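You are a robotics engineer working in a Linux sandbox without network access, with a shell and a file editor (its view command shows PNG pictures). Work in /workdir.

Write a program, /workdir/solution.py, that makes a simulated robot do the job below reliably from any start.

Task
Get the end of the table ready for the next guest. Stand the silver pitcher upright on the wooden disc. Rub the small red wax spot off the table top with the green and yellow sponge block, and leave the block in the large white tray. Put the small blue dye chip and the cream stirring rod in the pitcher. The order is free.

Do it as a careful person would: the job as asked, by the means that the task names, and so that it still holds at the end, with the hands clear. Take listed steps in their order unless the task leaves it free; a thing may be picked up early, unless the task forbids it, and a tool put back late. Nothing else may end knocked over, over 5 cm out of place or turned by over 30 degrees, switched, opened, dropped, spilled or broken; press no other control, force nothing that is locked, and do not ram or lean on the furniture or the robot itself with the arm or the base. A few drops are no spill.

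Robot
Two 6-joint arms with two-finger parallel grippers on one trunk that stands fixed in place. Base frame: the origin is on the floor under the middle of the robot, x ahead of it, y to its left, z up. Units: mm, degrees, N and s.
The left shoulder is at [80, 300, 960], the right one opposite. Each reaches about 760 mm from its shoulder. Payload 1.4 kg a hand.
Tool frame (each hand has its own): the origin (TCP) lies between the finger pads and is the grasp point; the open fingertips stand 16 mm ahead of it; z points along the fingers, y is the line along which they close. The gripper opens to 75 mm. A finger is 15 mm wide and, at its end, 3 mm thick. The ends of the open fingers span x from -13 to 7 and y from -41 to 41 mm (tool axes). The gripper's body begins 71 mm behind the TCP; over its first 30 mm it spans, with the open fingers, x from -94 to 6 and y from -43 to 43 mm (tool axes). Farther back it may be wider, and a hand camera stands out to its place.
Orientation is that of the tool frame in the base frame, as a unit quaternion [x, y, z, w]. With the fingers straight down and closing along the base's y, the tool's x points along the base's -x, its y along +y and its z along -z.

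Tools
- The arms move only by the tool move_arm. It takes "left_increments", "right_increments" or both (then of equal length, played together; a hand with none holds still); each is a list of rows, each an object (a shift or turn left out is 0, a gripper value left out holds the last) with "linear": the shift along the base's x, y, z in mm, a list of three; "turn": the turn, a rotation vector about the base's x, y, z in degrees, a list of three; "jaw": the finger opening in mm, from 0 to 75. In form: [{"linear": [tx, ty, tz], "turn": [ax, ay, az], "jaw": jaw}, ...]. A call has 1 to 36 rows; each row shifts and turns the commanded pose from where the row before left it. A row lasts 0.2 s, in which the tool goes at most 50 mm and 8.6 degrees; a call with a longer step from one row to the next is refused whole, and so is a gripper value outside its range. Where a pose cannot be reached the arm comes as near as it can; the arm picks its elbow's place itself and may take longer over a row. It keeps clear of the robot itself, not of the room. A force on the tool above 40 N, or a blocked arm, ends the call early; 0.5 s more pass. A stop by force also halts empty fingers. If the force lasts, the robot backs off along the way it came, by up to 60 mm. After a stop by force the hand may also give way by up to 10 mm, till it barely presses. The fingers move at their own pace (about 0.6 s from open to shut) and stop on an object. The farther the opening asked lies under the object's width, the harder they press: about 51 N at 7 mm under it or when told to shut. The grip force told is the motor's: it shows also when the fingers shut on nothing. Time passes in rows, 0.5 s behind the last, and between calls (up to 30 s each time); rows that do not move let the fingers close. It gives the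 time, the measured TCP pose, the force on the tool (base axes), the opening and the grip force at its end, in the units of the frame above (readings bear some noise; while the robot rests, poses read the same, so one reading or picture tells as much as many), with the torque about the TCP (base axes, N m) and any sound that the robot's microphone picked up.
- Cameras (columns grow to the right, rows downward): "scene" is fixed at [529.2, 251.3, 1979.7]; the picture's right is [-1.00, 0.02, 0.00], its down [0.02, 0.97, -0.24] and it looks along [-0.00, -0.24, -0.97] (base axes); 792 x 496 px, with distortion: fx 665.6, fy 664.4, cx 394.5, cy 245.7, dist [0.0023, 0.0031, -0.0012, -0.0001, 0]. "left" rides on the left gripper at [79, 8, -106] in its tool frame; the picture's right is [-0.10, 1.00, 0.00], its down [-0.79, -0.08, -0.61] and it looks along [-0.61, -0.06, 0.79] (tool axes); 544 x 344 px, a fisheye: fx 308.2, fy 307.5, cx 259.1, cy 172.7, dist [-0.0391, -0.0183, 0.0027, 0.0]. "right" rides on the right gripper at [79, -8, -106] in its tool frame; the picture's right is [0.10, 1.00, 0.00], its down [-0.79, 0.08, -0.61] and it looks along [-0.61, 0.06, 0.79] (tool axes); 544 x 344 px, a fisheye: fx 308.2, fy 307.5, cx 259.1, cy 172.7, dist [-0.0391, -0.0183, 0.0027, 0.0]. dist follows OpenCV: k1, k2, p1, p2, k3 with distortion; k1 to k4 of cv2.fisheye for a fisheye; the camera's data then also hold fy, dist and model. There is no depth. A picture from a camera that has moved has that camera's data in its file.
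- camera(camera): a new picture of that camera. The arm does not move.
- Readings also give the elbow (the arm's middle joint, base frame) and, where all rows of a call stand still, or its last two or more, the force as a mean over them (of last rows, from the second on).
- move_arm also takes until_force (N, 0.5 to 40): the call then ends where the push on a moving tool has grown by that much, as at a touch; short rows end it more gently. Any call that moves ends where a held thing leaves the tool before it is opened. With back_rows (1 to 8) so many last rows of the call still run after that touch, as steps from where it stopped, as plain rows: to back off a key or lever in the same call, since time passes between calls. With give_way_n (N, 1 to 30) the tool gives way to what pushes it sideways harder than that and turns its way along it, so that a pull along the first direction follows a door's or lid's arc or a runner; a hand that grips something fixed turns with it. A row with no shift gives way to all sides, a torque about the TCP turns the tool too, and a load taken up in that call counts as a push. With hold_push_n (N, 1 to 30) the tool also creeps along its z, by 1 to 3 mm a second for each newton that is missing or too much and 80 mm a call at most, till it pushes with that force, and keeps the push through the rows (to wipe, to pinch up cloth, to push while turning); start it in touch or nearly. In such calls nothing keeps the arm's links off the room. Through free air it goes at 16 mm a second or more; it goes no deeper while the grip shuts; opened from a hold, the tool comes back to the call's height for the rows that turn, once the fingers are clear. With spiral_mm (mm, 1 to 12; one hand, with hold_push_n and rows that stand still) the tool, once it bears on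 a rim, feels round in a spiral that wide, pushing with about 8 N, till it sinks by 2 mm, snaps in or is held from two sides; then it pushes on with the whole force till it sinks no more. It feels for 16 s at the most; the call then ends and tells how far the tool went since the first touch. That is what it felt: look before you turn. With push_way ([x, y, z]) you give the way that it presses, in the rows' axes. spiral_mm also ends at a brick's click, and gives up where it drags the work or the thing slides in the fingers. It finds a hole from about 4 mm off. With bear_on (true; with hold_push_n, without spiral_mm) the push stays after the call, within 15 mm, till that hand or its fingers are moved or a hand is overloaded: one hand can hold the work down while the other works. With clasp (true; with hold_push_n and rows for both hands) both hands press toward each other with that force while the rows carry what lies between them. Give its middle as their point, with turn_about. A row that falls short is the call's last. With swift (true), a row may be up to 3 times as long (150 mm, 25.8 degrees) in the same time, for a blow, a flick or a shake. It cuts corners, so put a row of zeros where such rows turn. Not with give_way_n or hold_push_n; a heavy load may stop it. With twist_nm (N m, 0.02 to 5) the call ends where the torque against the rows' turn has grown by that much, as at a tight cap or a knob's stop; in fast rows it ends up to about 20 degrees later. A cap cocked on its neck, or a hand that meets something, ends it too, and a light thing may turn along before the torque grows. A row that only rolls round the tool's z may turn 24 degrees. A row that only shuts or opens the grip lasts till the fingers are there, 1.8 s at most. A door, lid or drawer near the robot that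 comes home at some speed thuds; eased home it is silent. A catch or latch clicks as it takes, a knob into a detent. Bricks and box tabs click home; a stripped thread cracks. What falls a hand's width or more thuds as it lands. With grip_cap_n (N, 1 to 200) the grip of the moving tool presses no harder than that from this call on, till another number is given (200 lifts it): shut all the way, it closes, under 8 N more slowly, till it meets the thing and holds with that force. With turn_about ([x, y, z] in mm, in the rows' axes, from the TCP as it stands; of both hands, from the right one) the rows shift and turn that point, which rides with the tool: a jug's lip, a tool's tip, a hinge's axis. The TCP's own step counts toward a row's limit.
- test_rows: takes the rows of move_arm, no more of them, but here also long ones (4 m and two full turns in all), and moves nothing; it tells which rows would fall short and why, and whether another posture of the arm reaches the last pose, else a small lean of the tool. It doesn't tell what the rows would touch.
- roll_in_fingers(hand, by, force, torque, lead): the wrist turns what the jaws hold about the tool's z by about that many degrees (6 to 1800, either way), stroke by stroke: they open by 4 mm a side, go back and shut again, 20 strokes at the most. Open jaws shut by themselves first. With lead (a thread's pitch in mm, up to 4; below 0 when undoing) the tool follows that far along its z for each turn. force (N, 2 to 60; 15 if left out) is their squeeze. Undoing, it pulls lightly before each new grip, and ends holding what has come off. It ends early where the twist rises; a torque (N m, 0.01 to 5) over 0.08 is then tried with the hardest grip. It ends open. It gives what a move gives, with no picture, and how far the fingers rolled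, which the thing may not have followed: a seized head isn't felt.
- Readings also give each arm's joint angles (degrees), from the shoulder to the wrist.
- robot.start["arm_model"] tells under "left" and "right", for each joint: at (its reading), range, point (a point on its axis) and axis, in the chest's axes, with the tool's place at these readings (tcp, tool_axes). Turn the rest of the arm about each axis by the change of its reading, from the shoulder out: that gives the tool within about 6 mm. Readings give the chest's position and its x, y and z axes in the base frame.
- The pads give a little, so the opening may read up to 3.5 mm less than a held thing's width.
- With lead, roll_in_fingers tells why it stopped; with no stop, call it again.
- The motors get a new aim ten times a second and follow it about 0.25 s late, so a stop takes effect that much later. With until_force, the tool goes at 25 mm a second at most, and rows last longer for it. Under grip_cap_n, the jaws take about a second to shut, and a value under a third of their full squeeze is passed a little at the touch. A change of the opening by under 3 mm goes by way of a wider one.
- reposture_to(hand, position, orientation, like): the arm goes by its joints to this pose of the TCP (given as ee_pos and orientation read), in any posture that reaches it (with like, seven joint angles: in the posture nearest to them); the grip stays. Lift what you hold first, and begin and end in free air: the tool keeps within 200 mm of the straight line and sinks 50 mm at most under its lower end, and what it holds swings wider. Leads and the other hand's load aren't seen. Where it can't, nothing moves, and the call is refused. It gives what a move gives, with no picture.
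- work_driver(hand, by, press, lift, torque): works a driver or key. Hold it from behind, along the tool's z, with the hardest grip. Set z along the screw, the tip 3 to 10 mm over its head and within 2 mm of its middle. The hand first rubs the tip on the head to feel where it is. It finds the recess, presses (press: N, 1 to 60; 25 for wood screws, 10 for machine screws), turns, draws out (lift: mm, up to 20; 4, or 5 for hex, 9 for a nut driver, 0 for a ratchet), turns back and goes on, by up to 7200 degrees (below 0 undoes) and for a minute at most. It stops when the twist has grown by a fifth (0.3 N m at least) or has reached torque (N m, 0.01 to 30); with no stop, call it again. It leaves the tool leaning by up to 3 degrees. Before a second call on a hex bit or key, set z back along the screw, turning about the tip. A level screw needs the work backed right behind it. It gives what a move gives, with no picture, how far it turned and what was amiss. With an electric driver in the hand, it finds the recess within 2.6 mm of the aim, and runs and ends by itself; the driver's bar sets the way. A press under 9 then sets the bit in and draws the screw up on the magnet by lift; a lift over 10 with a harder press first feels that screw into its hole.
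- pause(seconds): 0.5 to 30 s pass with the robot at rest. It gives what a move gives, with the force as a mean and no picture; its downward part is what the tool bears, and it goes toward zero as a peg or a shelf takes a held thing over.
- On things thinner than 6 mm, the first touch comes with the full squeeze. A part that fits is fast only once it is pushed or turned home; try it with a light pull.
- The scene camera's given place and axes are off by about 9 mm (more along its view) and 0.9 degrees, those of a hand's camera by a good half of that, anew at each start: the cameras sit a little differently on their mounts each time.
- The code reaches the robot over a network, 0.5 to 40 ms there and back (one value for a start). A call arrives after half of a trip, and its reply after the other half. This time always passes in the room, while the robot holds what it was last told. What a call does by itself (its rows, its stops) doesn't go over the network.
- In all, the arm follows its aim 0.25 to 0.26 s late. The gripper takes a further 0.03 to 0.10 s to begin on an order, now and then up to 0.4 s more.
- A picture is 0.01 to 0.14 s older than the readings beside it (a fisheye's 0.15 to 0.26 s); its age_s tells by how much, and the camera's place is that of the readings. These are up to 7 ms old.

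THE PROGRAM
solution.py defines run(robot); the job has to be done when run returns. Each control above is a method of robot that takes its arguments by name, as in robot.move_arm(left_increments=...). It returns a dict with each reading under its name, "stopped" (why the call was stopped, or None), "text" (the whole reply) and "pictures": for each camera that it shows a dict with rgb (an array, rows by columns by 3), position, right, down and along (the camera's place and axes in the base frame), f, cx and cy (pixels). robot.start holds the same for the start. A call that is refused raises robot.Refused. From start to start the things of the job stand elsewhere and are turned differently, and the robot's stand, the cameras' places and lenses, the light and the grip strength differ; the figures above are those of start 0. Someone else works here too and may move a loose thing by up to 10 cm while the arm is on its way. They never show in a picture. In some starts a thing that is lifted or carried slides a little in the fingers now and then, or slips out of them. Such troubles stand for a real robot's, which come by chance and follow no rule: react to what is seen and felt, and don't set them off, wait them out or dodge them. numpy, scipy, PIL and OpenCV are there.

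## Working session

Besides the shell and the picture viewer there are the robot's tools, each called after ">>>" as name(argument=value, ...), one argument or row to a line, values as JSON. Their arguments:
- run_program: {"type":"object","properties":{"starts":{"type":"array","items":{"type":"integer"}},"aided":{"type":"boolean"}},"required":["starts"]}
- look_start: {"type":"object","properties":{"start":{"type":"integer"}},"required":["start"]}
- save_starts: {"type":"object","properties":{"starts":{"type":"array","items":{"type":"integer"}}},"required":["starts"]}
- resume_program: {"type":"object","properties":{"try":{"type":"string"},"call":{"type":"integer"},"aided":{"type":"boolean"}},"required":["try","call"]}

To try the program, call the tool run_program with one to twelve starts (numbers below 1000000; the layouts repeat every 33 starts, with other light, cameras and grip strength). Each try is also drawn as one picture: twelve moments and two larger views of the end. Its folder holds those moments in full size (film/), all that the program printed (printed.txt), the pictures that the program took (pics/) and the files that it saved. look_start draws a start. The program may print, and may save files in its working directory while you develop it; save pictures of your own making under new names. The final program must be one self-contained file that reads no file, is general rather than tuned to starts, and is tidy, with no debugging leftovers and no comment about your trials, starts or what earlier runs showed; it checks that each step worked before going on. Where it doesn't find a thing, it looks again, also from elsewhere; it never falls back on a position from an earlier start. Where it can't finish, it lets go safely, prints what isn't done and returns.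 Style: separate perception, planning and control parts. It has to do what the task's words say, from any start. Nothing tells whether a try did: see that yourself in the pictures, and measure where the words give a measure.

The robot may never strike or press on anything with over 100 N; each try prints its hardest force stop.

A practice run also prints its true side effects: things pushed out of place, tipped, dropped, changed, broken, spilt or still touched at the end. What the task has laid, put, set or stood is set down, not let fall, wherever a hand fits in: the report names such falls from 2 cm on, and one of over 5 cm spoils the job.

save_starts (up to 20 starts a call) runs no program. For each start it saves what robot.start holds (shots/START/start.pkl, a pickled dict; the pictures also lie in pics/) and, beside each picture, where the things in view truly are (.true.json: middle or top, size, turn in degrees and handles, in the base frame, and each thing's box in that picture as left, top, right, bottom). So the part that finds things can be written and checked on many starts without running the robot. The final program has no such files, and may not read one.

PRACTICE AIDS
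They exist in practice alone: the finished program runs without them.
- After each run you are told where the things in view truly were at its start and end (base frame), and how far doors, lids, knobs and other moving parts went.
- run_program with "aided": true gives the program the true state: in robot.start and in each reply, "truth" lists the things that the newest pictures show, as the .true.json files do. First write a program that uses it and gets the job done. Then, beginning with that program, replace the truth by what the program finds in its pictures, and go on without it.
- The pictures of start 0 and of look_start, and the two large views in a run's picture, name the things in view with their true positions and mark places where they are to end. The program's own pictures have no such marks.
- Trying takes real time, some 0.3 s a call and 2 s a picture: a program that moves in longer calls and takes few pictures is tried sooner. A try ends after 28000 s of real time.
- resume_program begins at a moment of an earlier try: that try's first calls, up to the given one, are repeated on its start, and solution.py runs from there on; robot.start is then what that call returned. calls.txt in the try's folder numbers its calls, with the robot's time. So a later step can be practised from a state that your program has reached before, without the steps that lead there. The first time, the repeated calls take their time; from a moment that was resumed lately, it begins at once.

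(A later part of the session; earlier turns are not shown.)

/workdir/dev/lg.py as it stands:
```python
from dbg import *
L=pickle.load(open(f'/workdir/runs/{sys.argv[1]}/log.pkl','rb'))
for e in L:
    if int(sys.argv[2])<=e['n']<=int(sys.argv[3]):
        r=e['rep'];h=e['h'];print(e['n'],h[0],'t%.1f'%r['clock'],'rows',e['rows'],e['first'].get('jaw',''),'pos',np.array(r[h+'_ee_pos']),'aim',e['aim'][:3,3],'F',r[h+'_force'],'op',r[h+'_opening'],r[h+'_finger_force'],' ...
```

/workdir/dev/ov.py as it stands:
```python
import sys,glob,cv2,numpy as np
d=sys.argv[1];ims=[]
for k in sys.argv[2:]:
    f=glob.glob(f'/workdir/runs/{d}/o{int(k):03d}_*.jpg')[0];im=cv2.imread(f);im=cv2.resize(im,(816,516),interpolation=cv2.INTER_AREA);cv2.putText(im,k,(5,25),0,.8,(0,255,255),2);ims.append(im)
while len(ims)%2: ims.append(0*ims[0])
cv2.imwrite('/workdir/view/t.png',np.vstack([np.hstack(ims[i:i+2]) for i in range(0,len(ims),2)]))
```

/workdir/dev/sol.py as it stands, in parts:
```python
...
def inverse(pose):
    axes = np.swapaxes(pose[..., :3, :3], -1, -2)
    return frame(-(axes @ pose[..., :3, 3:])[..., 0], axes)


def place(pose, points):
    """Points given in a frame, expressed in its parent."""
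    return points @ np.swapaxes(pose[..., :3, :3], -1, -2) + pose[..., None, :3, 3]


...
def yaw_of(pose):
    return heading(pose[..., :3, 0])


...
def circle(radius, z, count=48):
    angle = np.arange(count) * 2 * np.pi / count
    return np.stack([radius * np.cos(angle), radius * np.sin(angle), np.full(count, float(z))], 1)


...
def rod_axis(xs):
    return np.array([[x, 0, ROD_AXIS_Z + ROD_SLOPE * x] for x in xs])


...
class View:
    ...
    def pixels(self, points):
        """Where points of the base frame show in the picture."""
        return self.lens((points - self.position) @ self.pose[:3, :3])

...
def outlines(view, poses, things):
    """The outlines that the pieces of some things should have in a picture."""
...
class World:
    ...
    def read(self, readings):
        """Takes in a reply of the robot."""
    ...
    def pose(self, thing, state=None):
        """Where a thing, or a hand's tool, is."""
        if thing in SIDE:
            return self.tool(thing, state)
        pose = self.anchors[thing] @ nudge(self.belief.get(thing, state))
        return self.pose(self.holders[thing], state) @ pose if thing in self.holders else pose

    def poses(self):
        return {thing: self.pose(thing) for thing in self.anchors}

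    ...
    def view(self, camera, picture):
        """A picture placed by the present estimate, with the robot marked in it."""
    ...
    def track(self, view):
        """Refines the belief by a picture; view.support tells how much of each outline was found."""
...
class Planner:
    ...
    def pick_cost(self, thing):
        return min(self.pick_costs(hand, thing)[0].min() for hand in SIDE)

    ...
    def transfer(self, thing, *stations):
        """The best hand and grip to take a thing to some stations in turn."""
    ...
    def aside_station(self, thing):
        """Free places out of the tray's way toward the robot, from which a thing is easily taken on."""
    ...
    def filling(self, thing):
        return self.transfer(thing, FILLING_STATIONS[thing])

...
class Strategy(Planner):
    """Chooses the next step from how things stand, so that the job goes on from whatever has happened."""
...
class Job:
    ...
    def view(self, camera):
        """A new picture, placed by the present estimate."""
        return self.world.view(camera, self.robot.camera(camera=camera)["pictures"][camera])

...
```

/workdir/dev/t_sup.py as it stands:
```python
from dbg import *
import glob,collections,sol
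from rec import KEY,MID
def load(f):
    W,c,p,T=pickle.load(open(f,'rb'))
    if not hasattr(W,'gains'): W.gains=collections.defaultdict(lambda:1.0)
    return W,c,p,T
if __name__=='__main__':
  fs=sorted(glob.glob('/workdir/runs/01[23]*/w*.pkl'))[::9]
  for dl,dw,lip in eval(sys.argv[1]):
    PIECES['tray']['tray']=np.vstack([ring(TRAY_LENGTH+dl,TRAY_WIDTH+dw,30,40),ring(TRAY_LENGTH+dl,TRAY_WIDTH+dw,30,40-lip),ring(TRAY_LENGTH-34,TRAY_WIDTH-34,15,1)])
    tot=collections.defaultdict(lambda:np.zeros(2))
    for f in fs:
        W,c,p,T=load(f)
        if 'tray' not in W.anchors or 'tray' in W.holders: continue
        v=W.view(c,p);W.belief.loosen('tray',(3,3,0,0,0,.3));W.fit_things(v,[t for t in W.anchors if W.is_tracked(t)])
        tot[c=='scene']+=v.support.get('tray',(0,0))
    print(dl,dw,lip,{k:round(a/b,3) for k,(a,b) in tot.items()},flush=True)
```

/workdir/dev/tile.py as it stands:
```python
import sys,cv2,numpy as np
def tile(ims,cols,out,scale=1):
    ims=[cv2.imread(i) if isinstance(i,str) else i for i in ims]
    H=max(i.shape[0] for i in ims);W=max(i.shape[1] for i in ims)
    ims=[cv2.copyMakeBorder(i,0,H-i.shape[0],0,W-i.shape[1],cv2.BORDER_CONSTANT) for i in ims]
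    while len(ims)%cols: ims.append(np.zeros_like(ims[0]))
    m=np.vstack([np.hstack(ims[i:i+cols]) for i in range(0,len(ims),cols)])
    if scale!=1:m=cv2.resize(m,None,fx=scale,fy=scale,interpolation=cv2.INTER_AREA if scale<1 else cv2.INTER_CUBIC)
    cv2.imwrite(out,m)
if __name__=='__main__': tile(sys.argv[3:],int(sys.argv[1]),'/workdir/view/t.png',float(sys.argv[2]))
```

```bash
cd /workdir/dev; cat dbg.py | head -60; cat > rodv.py <<'E'
from t_sup import *
import re
ims=[]
for d,k in [('028_start42015',58),('028_start42015',68),('028_start42012',0),('028_start42013',0),('028_start42020',0),('027_start42002',0),('027_start42003',0),('028_start42022',0)]:
    if not k:
        t=open(f'/workdir/runs/{d}/full.txt').read();t=t[t.index('rod>pitcher'):];k=int(re.findall(r'\n  (\d+) #',t)[2])
    W,c,p,T=load(f'/workdir/runs/{d}/w{k:03d}.pkl');v=W.track(W.view(c,p))
    px=v.pixels(place(W.pose('rod'),rod_axis([60])))[0];x,y=px.astype(int)
    im=cv2.copyMakeBorder(p['rgb'][...,::-1],100,100,100,100,0)[y+25:y+175,x+50:x+150];im=cv2.resize(im,None,fx=4,fy=4,interpolation=cv2.INTER_CUBIC)
    for o in outlines(v,W.poses(),['rod']):
        for q in o.pixels: cv2.circle(im,tuple(((q-[x-50,y-75]+.5)*4).astype(int).tolist()),1,(0,0,255),-1)
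    ims.append(im)
cv2.imwrite('/workdir/view/t.png',np.vstack([np.hstack(ims[:4]),np.hstack(ims[4:])]))
E
python3 rodv.py
```

```text
import sys,pickle,time;sys.path.insert(0,'/workdir/dev')
from sol import *
from tdet import truth
from tile import tile
np.set_printoptions(precision=1,suppress=True,linewidth=190)
def overlay(W,v,k=1.5):
    im=cv2.resize(v.rgb[:,:,::-1],None,fx=k,fy=k,interpolation=cv2.INTER_CUBIC)
    hid=cv2.resize(v.hidden,im.shape[1::-1]);im[hid>0]=im[hid>0]*.8+[40,0,0]
    poses=W.poses()
    for th,pose in poses.items():
        for pc in PIECES[th]:
            if pc=='foam':continue
            p,n=outline_points(v,pose,th,pc)
            if not len(p):continue
            ok=unobstructed(v,place(pose,p),(th,pc),poses);px=v.pixels(place(pose,p))
            off=find_edges(v,px,n,pc,4) if pc in EDGE_CUES else np.full(len(p),np.nan)
            for u,o,f in zip(px,ok,off):
                if o: cv2.circle(im,tuple(((u+.5)*k).astype(int)),1,(0,255,0) if abs(f)<2 else (0,0,255),-1)
    return im
def sup(v): return ' '.join(f'{k[:4]} {a}/{b}' for k,(a,b) in v.support.items())
```

View /workdir/view/t.png

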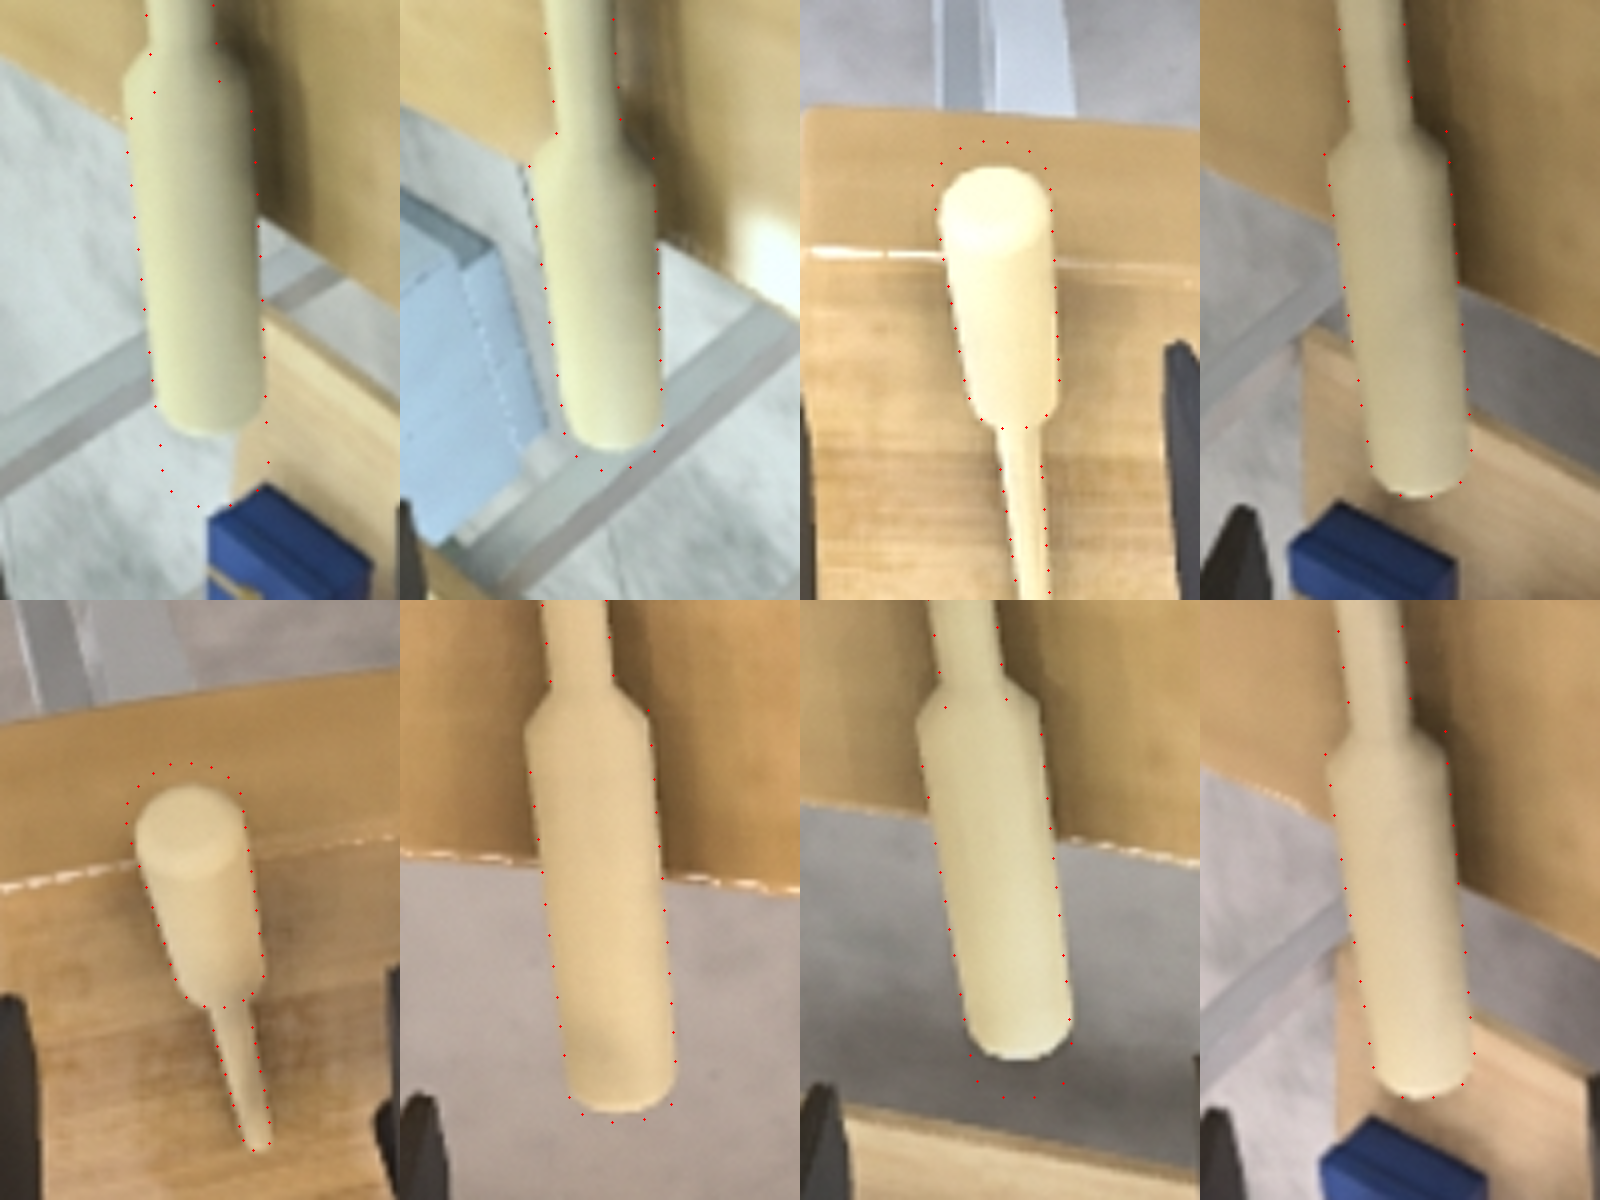

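```bash
cd /workdir; grep -h "^With the\|^In " runs/0{19,2[0-9]}_*/full.txt | sed 's/[0-9]\+/N/g' | cut -c1-120 | sort | uniq -c | sort -rn; grep -l "grip missed" runs/0{19,2[0-9]}_*/full.txt; ls runs/0{19,2[0-9]}_*/full.txt | wc -l; cd dev; cat > q.py <<'E'
from t_sup import *
from rec import d
for k in (55,60,65,70):
    W,c,p,T=load(f'/workdir/runs/028_start42015/w{k+1:03d}.pkl')
    P=Strategy(W)
    print(k,W.pose('rod')[:3,3],yaw_of(W.pose('rod')),'pick',P.pick_cost('rod'),'in table',place(inverse(W.pose('table'))@W.pose('rod'),rod_axis([-90,90])))
    s=P.filling('rod');print(d(s) if s.hand else None, s.grip[:3,3] if s.hand else '',s.grip[:3,2].round(2).tolist() if s.hand else '')
s=P.transfer('rod',P.aside_station('rod'));print(d(s) if s.hand else None)
E
python3 q.py
```

```text
      8 With the chip: the chip has been moved.
      8 In drawing clear: the left arm cannot go that way.
      8 In drawing back: the left arm cannot go that way.
      7 With the rod: the grip missed.
      6 With the chip: the grip missed.
      5 With the pitcher: the left arm was stopped: stopped in row N (left hand): the held thing left the tool; the commanded po
      2 With the pitcher: no place for it is in reach.
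      2 In raising the arms: the left arm cannot go that way.
      1 With the rod: the left arm was stopped: stopped in row N (left hand): the arm was blocked; the commanded pose is now the
      1 With the rod: the left arm has no free way.
      1 With the pitcher: the right arm was stopped: stopped in row N (right hand): the force on the tool passed its limit at N 
      1 With the pitcher: the pitcher has slipped out of the fingers.
      1 With the pitcher: the pitcher has been moved.
      1 With the pitcher: the left hand does not get to its place.
      1 With the pitcher: the disc does not show in its place.
      1 With the chip: the pitcher has been moved.
      1 In easing off: the left arm was stopped: stopped in row N (left hand): the held thing left the tool; the commanded pose 
runs/020_start21439/full.txt
runs/020_start24511/full.txt
runs/028_start42015/full.txt
71
55 [645.  149.9 900. ] 55.76928082722163 pick 0.7450000000000001 in table [[ 61.3 149.2   4.2]
 [ 25.7 325.7  10. ]]
rod>pitcher 1.2 l/49 [70.1  6.6 15.5] [0.21, -0.73, -0.65]
60 [653.6 136.5 900. ] 51.71283277513759 pick 0.9159029388502958 in table [[ 71.1 146.1   4.2]
 [ 48.5 324.6  10. ]]
rod>pitcher 1.1 l/49 [70.1  6.6 15.5] [0.21, -0.73, -0.65]
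65 [682.  104.2 900. ] 39.611409909778374 pick 4.066913191177595 in table [[ 95.3 143.5   4.3]
 [110.7 322.8  10.1]]
rod>pitcher 9.6 l/52+10 [58.7  6.7 15.2] [0.41, -0.68, -0.61]
70 [687.1  97.9 900. ] 37.655976020348554 pick 4.1627563816346225 in table [[100.6 143.    4.3]
 [122.  321.7  10.2]]
None  
None
```

```bash
cd /workdir; grep -v "NOTE None" runs/028_start42021/full.txt | sed -n '/STEP #198/,$p' | cut -c1-200; sed -n 319,369p parts/p1_see.py
```

```text
STEP #198 t374 pitcher>disc 0.0 l/55H
  64 #201 t382 left tabl 39/43 disc 21/26 pitc 53/72 tray 5/14 rod 3/8 | pit(2,2,0) dis(3,-0,-1) tra(1,2,1) rod(3,4,0) spo(2,1,0)
  65 #202 t382 scene tabl 79/79 disc 37/37 pitc 31/42 tray 58/61 spon 34/34 rod 10/11 | pit(2,2,0) dis(3,-0,-1) tra(1,1,1) rod(3,4,0) spo(2,2,0)
  66 #204 t384 left tabl 49/69 disc 18/25 pitc 72/80 tray 1/14 | pit(2,1,0) dis(3,-0,-1) tra(1,1,1) rod(3,4,0) spo(2,2,0)
  67 #205 t384 scene tabl 79/79 disc 37/37 pitc 31/42 tray 58/61 spon 34/34 rod 9/11 | pit(2,2,0) dis(3,-0,-1) tra(1,1,1) rod(3,4,0) spo(2,2,0)
     grip err [-1.4 -0.2 -1. ] 0.3 force [0.1 0.7 1.9]
  68 #210 t392 left tabl 40/52 disc 21/25 tray 5/14 pitc 65/72 | pit(-1,-0,-2)tilt 0/1 dis(2,-0,-1) tra(1,1,1) rod(0,2,-1) spo(2,2,0)
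     held pitcher 20.2 52.8 [ 1.1  1.5  0.1 -0.1 -0.3 -1. ]
   #211 NOTE stopped in row 8 (left hand): the held thing left the tool; the commanded pose is now the measured one 
With the pitcher: the left arm was stopped: stopped in row 8 (left hand): the held thing left the tool; the commanded pose is now the measured one.
   RECOVER #211 the left arm was stopped: stopped in row 8 (left hand): the held thing left the tool; the commanded pose is now the measured one
  69 #216 t404 scene tabl 79/80 disc 37/37 tray 58/61 spon 34/34 rod 0/11 pitc 24/46 | pit(11,0,0) dis(3,-0,-1) tra(2,2,1) rod(8,4,-1) spo(3,2,0)
   after: pit(3,3,-0) dis(3,-0,-1) tra(2,2,1) rod(12,19,6) spo(3,2,0) inside {'rod'} wax 0 offdisc 291
STEP #216 t404 pitcher>disc 0.0 l/40
  70 #219 t412 left tabl 14/14 tray 26/44 spon 11/11 pitc 25/42 rod 4/23 | pit(3,2,-0) dis(3,-0,-1) tra(2,2,1) rod(12,18,6) spo(3,2,0)
  71 #220 t412 scene tabl 80/80 disc 37/37 tray 58/61 spon 34/34 pitc 28/40 rod 7/10 | pit(3,2,-0) dis(3,-0,-1) tra(2,2,1) rod(12,19,6) spo(3,2,0)
  72 #222 t414 left tabl 11/11 tray 17/24 pitc 37/67 rod 4/22 | pit(3,2,-0) dis(3,-0,-1) tra(2,2,1) rod(12,18,6) spo(3,2,0)
  73 #223 t414 scene tabl 80/80 disc 37/37 tray 58/61 spon 34/34 pitc 20/29 rod 5/10 | pit(3,3,-0) dis(3,-0,-1) tra(2,2,1) rod(12,18,6) spo(3,2,0)
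     grip err [-0.9  0.4  0.2] 0.2 force [-2.7  4.7 -1.6]
  74 #229 t423 left tray 10/11 rod 0/22 pitc 50/79 | pit(3,4,-0)tilt 2/2 dis(3,-0,-1) tra(2,2,1) rod(14,17,8) spo(3,2,0)
     held pitcher 4.1 52.9 [-1.3  1.8 -0.   0.3  0.5 -1.2]
  75 #231 t429 left tabl 16/16 rod 3/22 pitc 58/82 | pit(2,1,-2)tilt 2/2 dis(3,-0,-1) tra(2,2,1) rod(9,18,4) spo(3,2,0)
     held pitcher 4.1 52.9 [-1.4  2.5 -0.3  0.7  0.4 -1.2]
  76 #232 t429 scene tabl 79/79 disc 37/37 tray 58/61 spon 34/34 rod 2/15 pitc 17/23 | pit(3,-1,-3)tilt 1/2 dis(3,-0,-1) tra(2,2,1) rod(9,16,4) spo(3,2,0)
     held pitcher 4.1 52.9 [-1.7  3.  -0.5  0.4  0.4 -1.2]
  77 #234 t434 left tabl 30/30 tray 1/16 spon 15/15 rod 1/22 pitc 58/82 | pit(2,0,-2)tilt 2/1 dis(3,-0,-1) tra(2,2,1) rod(5,18,6) spo(3,2,0)
     held pitcher 4.1 53.0 [-1.5  3.  -0.5  1.   0.4 -1.2]
  78 #235 t434 scene tabl 77/77 disc 11/11 tray 58/61 spon 34/34 rod 4/16 pitc 16/23 | pit(2,-1,-2)tilt 2/1 dis(4,-0,-1) tra(2,2,1) rod(6,17,6) spo(3,2,0)
     held pitcher 4.1 53.0 [-2.1  3.6 -0.8  0.8  0.3 -1. ]
  79 #245 t454 scene tabl 85/85 disc 8/8 tray 58/61 spon 34/34 rod 0/16 pitc 39/51 | pit(2,-0,-1) dis(4,-0,-1) tra(2,2,1) rod(9,16,6) spo(3,2,0)
   after: pit(2,-0,-1) dis(4,-0,-1) tra(2,2,1) rod(4,-18,-1) spo(3,2,0) inside {'rod'} wax 0 offdisc 3
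  80 #247 t458 left tabl 67/67 tray 12/25 spon 23/24 pitc 57/66 rod 2/15 | pit(3,1,-1) dis(4,-1,-1) tra(2,2,1) rod(4,-17,-1) spo(3,2,0)
  81 #248 t458 scene tabl 85/85 disc 10/10 tray 58/61 spon 34/34 pitc 41/54 rod 7/10 | pit(3,0,-1) dis(5,-1,-1) tra(2,2,1) rod(4,-17,-1) spo(3,2,0)
  82 #250 t461 left tabl 70/72 tray 20/31 spon 6/6 pitc 42/42 | pit(2,0,-1) dis(5,-1,-1) tra(2,2,1) rod(4,-16,-1) spo(3,2,0)
  83 #251 t461 scene tabl 84/85 disc 11/11 tray 58/61 spon 34/34 pitc 40/54 rod 6/10 | pit(2,0,-1) dis(5,-2,-1) tra(2,2,1) rod(4,-17,-1) spo(3,2,0)
  84 #253 t464 left tabl 3/3 tray 24/41 spon 27/27 pitc 16/19 rod 0/16 | pit(3,0,-1) dis(6,-2,-1) tra(2,2,1) rod(4,-17,-1) spo(3,2,0)
  85 #254 t464 scene tabl 82/82 disc 12/12 tray 58/61 spon 34/34 pitc 41/54 rod 7/10 | pit(3,0,-1) dis(6,-2,-1) tra(2,2,1) rod(4,-17,-1) spo(3,2,0)
  86 #256 t467 left tabl 15/15 tray 20/32 spon 27/27 pitc 21/47 rod 0/15 | pit(3,0,-0) dis(6,-2,-1) tra(2,1,1) rod(4,-17,-1) spo(3,2,0)
  87 #257 t467 scene tabl 83/83 disc 12/12 tray 58/61 spon 34/34 pitc 41/53 rod 6/10 | pit(3,0,-0) dis(6,-2,-1) tra(2,2,1) rod(4,-17,-1) spo(3,2,0)
  88 #259 t471 left tabl 26/26 tray 31/46 spon 27/27 | pit(3,0,-0) dis(6,-2,-1) tra(2,2,1) rod(4,-17,-1) spo(3,2,0)
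  89 #260 t471 scene tabl 85/85 disc 12/12 tray 58/61 spon 34/34 pitc 41/52 rod 5/10 | pit(3,0,-0) dis(6,-2,-1) tra(2,2,1) rod(4,-17,-1) spo(3,2,0)
  90 #263 t480 right tabl 47/52 tray 43/44 spon 36/36 pitc 12/29 rod 0/5 | pit(3,0,-0) dis(6,-2,-1) tra(2,2,1) rod(4,-17,-1) spo(3,2,-0)
  91 #264 t480 scene tabl 85/85 disc 12/12 tray 58/61 spon 34/34 pitc 42/52 rod 6/10 | pit(3,0,-0) dis(6,-2,-1) tra(2,2,1) rod(4,-17,-1) spo(3,2,-0)
  92 #266 t483 right tabl 29/37 tray 20/36 spon 29/29 pitc 32/51 | pit(3,0,-0) dis(6,-2,-1) tra(2,2,1) rod(4,-17,-1) spo(3,2,-0)
  93 #267 t483 scene tabl 84/85 disc 13/13 tray 59/61 spon 34/34 pitc 41/52 rod 5/10 | pit(3,0,-0) dis(6,-2,-1) tra(2,2,1) rod(4,-17,-1) spo(3,2,-0)
  94 #269 t486 right tabl 14/17 tray 20/24 pitc 39/49 rod 0/17 | pit(3,0,-1) dis(6,-2,-1) tra(2,2,1) rod(4,-17,-1) spo(3,2,-0)
  95 #270 t486 scene tabl 78/78 disc 13/13 tray 58/61 spon 34/34 pitc 41/53 rod 5/10 | pit(3,0,-1) dis(6,-2,-1) tra(2,2,1) rod(4,-17,-1) spo(3,2,-0)
  96 #272 t490 right tabl 16/16 disc 1/3 tray 60/68 spon 37/37 pitc 17/19 rod 0/16 | pit(3,-0,-1) dis(6,-2,-1) tra(2,2,1) rod(4,-17,-1) spo(3,2,-0)
  97 #273 t490 scene tabl 81/81 disc 13/13 tray 58/61 spon 34/34 pitc 41/52 rod 6/10 | pit(3,0,-1) dis(6,-2,-1) tra(2,2,1) rod(4,-17,-1) spo(3,2,-0)
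  98 #275 t494 right tabl 13/25 pitc 48/60 rod 0/18 | pit(3,-0,-1) dis(6,-2,-1) tra(2,2,1) rod(4,-17,-1) spo(3,2,-0)
  99 #276 t494 scene tabl 84/85 disc 13/13 tray 58/61 spon 34/34 pitc 41/52 rod 5/10 | pit(3,-0,-1) dis(6,-2,-1) tra(2,2,1) rod(4,-17,-1) spo(3,2,-0)
Not done: the chip is not seen in the pitcher.
def find_leaning_rod(view, pitcher):
    """The rod in the pitcher, where it shows as a warm stripe against the grey inside."""
    yaw, tip_x, askew = box(np.arange(0, 360, 5), (-48, -36, -24), (-16, -8, 0, 8, 16)).T
    at_rim = frame((PITCHER_RADIUS, 0, 0))
    turned = standing(0, 0, 0, yaw) @ at_rim @ standing(0, 0, 0, askew) @ inverse(at_rim)
    poses = pitcher @ turned @ leaning_rod(tip_x, 0)
    xs = np.arange(-70, ROD_HALF, 5.0)
    axis = place(poses, rod_axis(xs))
    across = unit(np.cross(poses[:, None, :3, 0], axis - view.position)) * np.where(xs > ROD_NECK, 13, 9)[:, None]
    middle, left, right = (view.sample(view.cues["wood"], view.pixels(axis + side * across)) for side in (0, 1, -1))
    seen = (np.clip((middle - np.maximum(left, right) - 0.02) / 0.06, 0, 1) * view.shows(axis)
            * through_mouth(view, pitcher, axis)).sum(1) * 5
    return poses[np.argmax(seen)] if seen.max() > 25 else None


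def through_mouth(view, pitcher, points):
    """Which points are in line with the pitcher's mouth."""
    rays = points - view.position
    at_rim = points + rays * (pitcher[2, 3] + PITCHER_HEIGHT - points[..., 2:]) / rays[..., 2:]
    return np.linalg.norm(at_rim[..., :2] - pitcher[:2, 3], axis=-1) < PITCHER_RADIUS


def find_sunken_chip(view, pitcher):
    """The pitcher's own pose if blue shows on its floor."""
    x, y, z = pitcher[:3, 3]
    top = TopView(view, z + CHIP_HEIGHT, 1.5, (x - 70, x + 70), (y - 70, y + 70))
    patches = top.blobs((top.cue("blue") > 0.06) & through_mouth(view, pitcher, top.points))
    return pitcher if any(len(patch) * top.step ** 2 > 40 for patch in patches) else None


def redness(view, table):
    """A view of the table top, and how much redder each of its points is than the wood."""
    top = TopView(view, TABLE_Z, 1.5, *window(table))
    red, wood = top.cue("red"), top.cue("wood")
    on_table = over_table(table, top.points, 4) & top.seen
    excess = red - 0.4 * wood
    return top, (excess - np.median(excess[on_table & (wood > 0.1)])) * on_table


def find_wax(view, table):
    """The points of the largest red spot on the table top."""
    top, excess = redness(view, table)
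    return max((p for p in top.blobs(excess > 0.05) if 60 < len(p) * top.step ** 2 < 5000), key=len, default=None)


def red_patches(view, table, middle):
    """The points of each patch, however small, that shows red as far around a place as rubbing can spread wax."""
    top, excess = redness(view, table)
    near = np.linalg.norm(top.points - middle, axis=-1) < 95
    red = excess > np.clip(cv2.blur(excess, (31, 31)) + 0.02, 0.02, 0.05)
    return [patch for patch in top.blobs(red & near) if len(patch) * top.step ** 2 > 10]
```

View /workdir/runs/028_start42021/film.png

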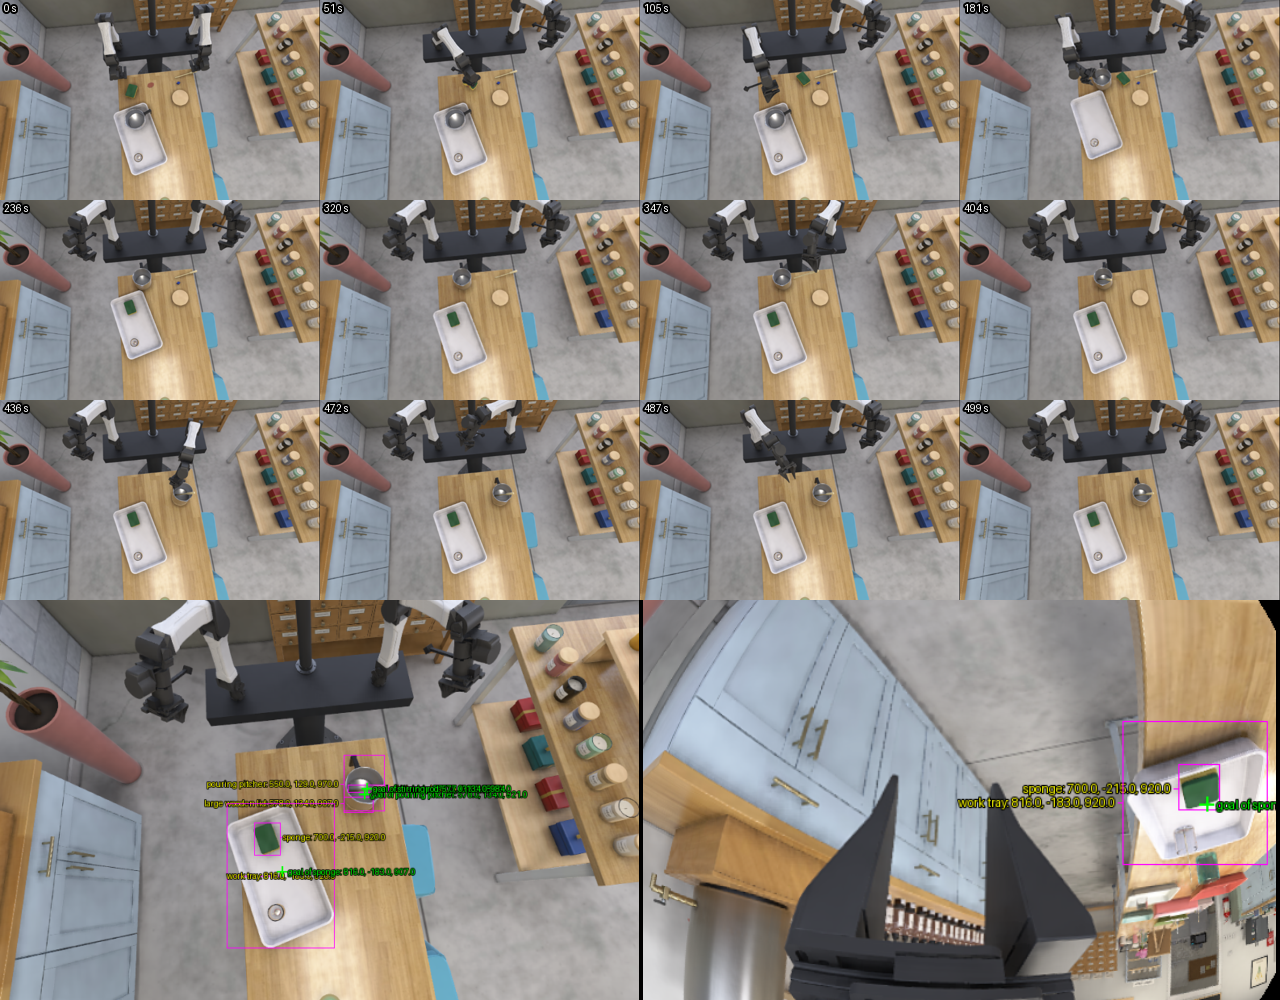

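```bash
cd /workdir; grep -v "NOTE None" runs/028_start42021/full.txt | sed -n '/STEP #138/,/STEP #198/p' | cut -c1-160; cd dev; python3 lg.py 028_start42021 150 167 | cut -c1-160; cat > q.py <<'E'
from t_sup import *
for k in range(44,100):
    W,c,p,T=load(f'/workdir/runs/028_start42021/w{k:03d}.pkl')
    for t in T:
        if 'chip' in t['name']: print(k,c,t['centre'],t.get('box'))
E
python3 q.py; python3 ov.py 028_start42021 51 53 62 64 80 98
```

```text
STEP #138 t268 chip>pitcher 0.6 l/12
  43 #141 t276 left tabl 50/51 disc 36/36 chip 33/33 rod 8/10 pitc 52/68 tray 11/20 spon 18/18 | pit(1,3,-0) dis(3,0,-0) tra(1,1,0) chi(3,1,1) rod(3,-2,0) spo(2
  44 #142 t276 scene tabl 71/71 disc 37/37 chip 13/13 rod 13/15 pitc 34/44 tray 58/61 spon 34/34 | pit(1,3,-0) dis(3,0,-0) tra(1,1,0) chi(3,1,1) rod(4,-2,0) spo
  45 #144 t279 left tabl 67/67 disc 28/29 chip 34/34 rod 27/31 pitc 49/54 | pit(2,3,-0) dis(4,-1,-0) tra(2,0,0) chi(4,0,1) rod(5,-2,0) spo(2,1,0)
  46 #145 t279 scene tabl 71/71 disc 37/37 rod 9/14 pitc 30/44 tray 58/61 spon 34/34 | pit(2,3,-0) dis(4,-1,-1) tra(2,0,0) chi(4,0,1) rod(5,-2,0) spo(2,1,0)
     grip err [-0.9 -0.8 -0.2] 0.1 force [-0.2 -1.2 -1.2]
  47 #154 t296 left tabl 10/10 pitc 58/81 tray 42/54 spon 19/19 chip 2/16 | pit(2,2,-0) dis(4,-1,-1) tra(2,0,0) chi(2,4,3) rod(5,-2,0) spo(2,1,0)
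     held chip 17.1 30.4 [0. 0. 0. 0. 0. 0.]
  48 #155 t296 scene tabl 74/74 disc 37/37 rod 39/44 pitc 33/44 tray 59/61 spon 34/34 | pit(2,2,-0) dis(4,-1,-1) tra(2,0,0) chi(2,4,3) rod(5,-2,0) spo(2,1,0)
     held chip 17.1 30.4 [0. 0. 0. 0. 0. 0.]
  49 #157 t300 left pitc 54/71 tray 29/41 spon 7/7 chip 2/16 | pit(3,2,0) dis(4,-1,-1) tra(2,0,0) chi(2,5,2) rod(5,-3,0) spo(2,1,0)
     held chip 17.1 29.6 [0. 0. 0. 0. 0. 0.]
  50 #158 t300 scene tabl 77/77 disc 37/37 rod 40/44 pitc 12/23 tray 59/61 spon 34/34 | pit(3,2,0) dis(4,-1,-1) tra(2,0,0) chi(2,5,2) rod(5,-2,0) spo(2,1,0)
     held chip 17.1 29.6 [0. 0. 0. 0. 0. 0.]
  51 #166 t314 left pitc 62/79 tray 28/39 spon 4/4 | pit(3,2,0) dis(4,-1,-1) tra(2,1,0) rod(5,-2,0) spo(2,1,0)
  52 #168 t320 scene tabl 78/78 disc 37/37 rod 40/44 pitc 33/44 tray 60/61 spon 34/34 | pit(2,2,0) dis(4,-1,-1) tra(2,0,0) rod(4,-2,0) spo(2,1,0)
   after: pit(2,2,0) dis(4,-1,-1) tra(2,0,0) rod(4,-2,0) spo(2,1,0) inside set() wax 0 
STEP #168 t320 rod>pitcher 0.5 l/24
  53 #171 t329 left tabl 7/47 disc 24/24 rod 46/48 pitc 10/14 tray 16/20 | pit(2,2,0) dis(4,-0,-1) tra(1,1,1) rod(4,-2,0) spo(2,1,0)
  54 #172 t329 scene tabl 78/78 disc 37/37 rod 39/44 pitc 32/44 tray 59/61 spon 34/34 | pit(2,2,0) dis(4,-0,-1) tra(1,1,1) rod(4,-2,0) spo(2,1,0)
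  55 #174 t332 left tabl 42/50 disc 20/21 rod 45/47 pitc 10/12 tray 14/20 | pit(2,2,0) dis(3,-1,-1) tra(1,1,1) rod(4,-3,0) spo(2,1,0)
  56 #175 t332 scene tabl 78/78 disc 37/37 rod 35/38 pitc 34/44 tray 58/61 spon 34/34 | pit(2,2,0) dis(3,-1,-1) tra(1,1,1) rod(4,-3,0) spo(2,1,0)
     grip err [ 1.4 -0.3  0.4] 0.1 force [-2.5  0.5  0.3]
  57 #180 t340 left tabl 16/53 disc 27/27 pitc 3/3 tray 10/19 rod 16/19 | pit(2,3,0) dis(3,-0,-1) tra(1,1,1) rod(5,-3,-0) spo(2,1,0)
     held rod 14.9 36.0 [-0.5  0.1  0.  -0.1 -0.1 -0.1]
  58 #182 t346 left tabl 34/34 disc 33/37 tray 25/47 spon 30/30 rod 14/18 | pit(2,3,0) dis(3,-0,-1) tra(1,2,1) rod(2,-2,-0) spo(2,1,0)
     held rod 14.4 35.6 [-0.6  0.4 -0.7 -0.  -0.2 -0.4]
  59 #183 t346 scene tabl 76/76 disc 37/37 pitc 32/44 tray 58/61 spon 34/34 rod 25/35 | pit(2,3,0) dis(3,-0,-1) tra(1,1,1) rod(4,-1,-1) spo(2,1,0)
     held rod 14.4 35.6 [-0.   0.4 -2.1 -0.5 -1.7 -0.5]
  60 #185 t350 left tabl 34/35 disc 36/36 pitc 9/12 tray 28/45 spon 32/32 rod 16/20 | pit(2,2,0) dis(3,-0,-1) tra(1,2,1) rod(4,-0,-0) spo(2,1,0)
     held rod 14.4 35.2 [ 0.1  0.9 -2.8 -0.3 -1.6 -0.8]
  61 #186 t350 scene tabl 79/79 disc 37/37 pitc 32/43 tray 58/61 spon 34/34 rod 30/32 | pit(2,2,0) dis(3,-0,-1) tra(1,1,1) rod(4,-1,-1) spo(2,1,0)
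     held rod 14.4 35.2 [-0.8  0.8 -3.1  0.3 -1.3 -0.8]
  62 #196 t368 left tabl 30/30 disc 8/8 pitc 18/36 tray 19/36 spon 30/31 rod 0/19 | pit(2,2,0) dis(3,-0,-1) tra(1,2,1) rod(4,8,7) spo(2,1,0)
  63 #198 t374 scene tabl 79/79 disc 37/37 pitc 31/42 tray 58/61 spon 34/34 rod 5/14 | pit(2,2,0) dis(3,-0,-1) tra(1,1,1) rod(17,11,4) spo(2,1,0)
   after: pit(2,2,0) dis(3,-0,-1) tra(1,1,1) rod(3,5,0) spo(2,1,0) inside {'rod'} wax 0 
STEP #198 t374 pitcher>disc 0.0 l/55H
150 l t287.3 rows 4  pos [461.4 142.7 921.3] aim [461.9 142.6 923.3] F [-0.2, -1.2, -1.2] op 49.9 0.0 lean 10.8 
151 l t290.0 rows 4  pos [461.3 141.6 921.3] aim [463.1 142.4 929.8] F [1.5, -1.0, -0.1] op 17.4 30.9 lean 10.7 
152 l t291.7 rows 6  pos [453.5 145.6 941.6] aim [461.9 142.5 924. ] F [0.1, -0.1, -1.8] op 17.4 31.0 lean 10.7 
153 l t296.4 rows 20  pos [ 438.9   -5.3 1092.2] aim [455.1 147.1 949.8] F [-2.7, 3.7, -3.4] op 17.1 30.4 lean 35.5 
156 l t300.2 rows 12  pos [ 439.4 -133.6 1045.6] aim [ 440.7   -7.7 1090.5] F [-1.7, 3.1, -0.5] op 17.1 29.6 lean 49.2 
159 l t302.1 rows 4  pos [ 440.5 -136.7 1049. ] aim [ 440.4 -135.3 1041.3] F [-4.5, 6.3, -3.6] op 17.1 30.4 lean 49.7 
160 l t304.8 rows 11  pos [ 441.4 -138.9  997.2] aim [ 440.7 -137.3 1047.4] F [-4.9, 4.8, -2.6] op 17.1 29.8 lean 42.6 
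161 l t306.1 rows 4  pos [ 442.5 -138.1  991.3] aim [ 441.8 -139.   992.7] F [0.1, 0.0, 1.8] op 17.1 30.5 lean 42.3 
162 l t307.8 rows 6  pos [ 444.4 -139.7  973.5] aim [ 443.4 -137.8  986.3] F [-5.8, 5.8, -2.4] op 17.1 29.9 lean 40.0 
163 l t309.1 rows 4  pos [ 444.4 -139.7  973.6] aim [ 445.3 -138.7  968.7] F [-1.2, 1.5, -0.9] op 17.1 30.0 lean 39.9 
164 l t310.7 rows 4  pos [ 444.1 -139.3  974.5] aim [ 445.1 -139.2  975.8] F [-3.7, 3.8, -2.3] op 28.8 0.1 lean 39.8 
165 l t314.0 rows 14  pos [ 441.1 -134.9 1043.3] aim [ 445.2 -139.4  975.3] F [3.7, -5.4, 2.1] op 28.8 0.1 lean 49.1 
167 l t319.8 rows 24  pos [ 297.4  449.  1102. ] aim [ 441.6 -133.6 1053.1] F [1.7, 0.2, 2.2] op 28.8 0.1 lean 25.5 
44 scene [461.0, 139.0, 906.0] None
45 left [461.0, 139.0, 906.0] None
46 scene [461.0, 139.0, 906.0] None
47 left [443.0, -13.0, 1079.0] None
48 scene [443.0, -13.0, 1079.0] None
49 left [444.0, -144.0, 1034.0] None
50 scene [444.0, -144.0, 1034.0] None
51 left [452.0, -154.0, 910.0] None
62 left [452.0, -154.0, 910.0] None
63 scene [452.0, -154.0, 910.0] None
```

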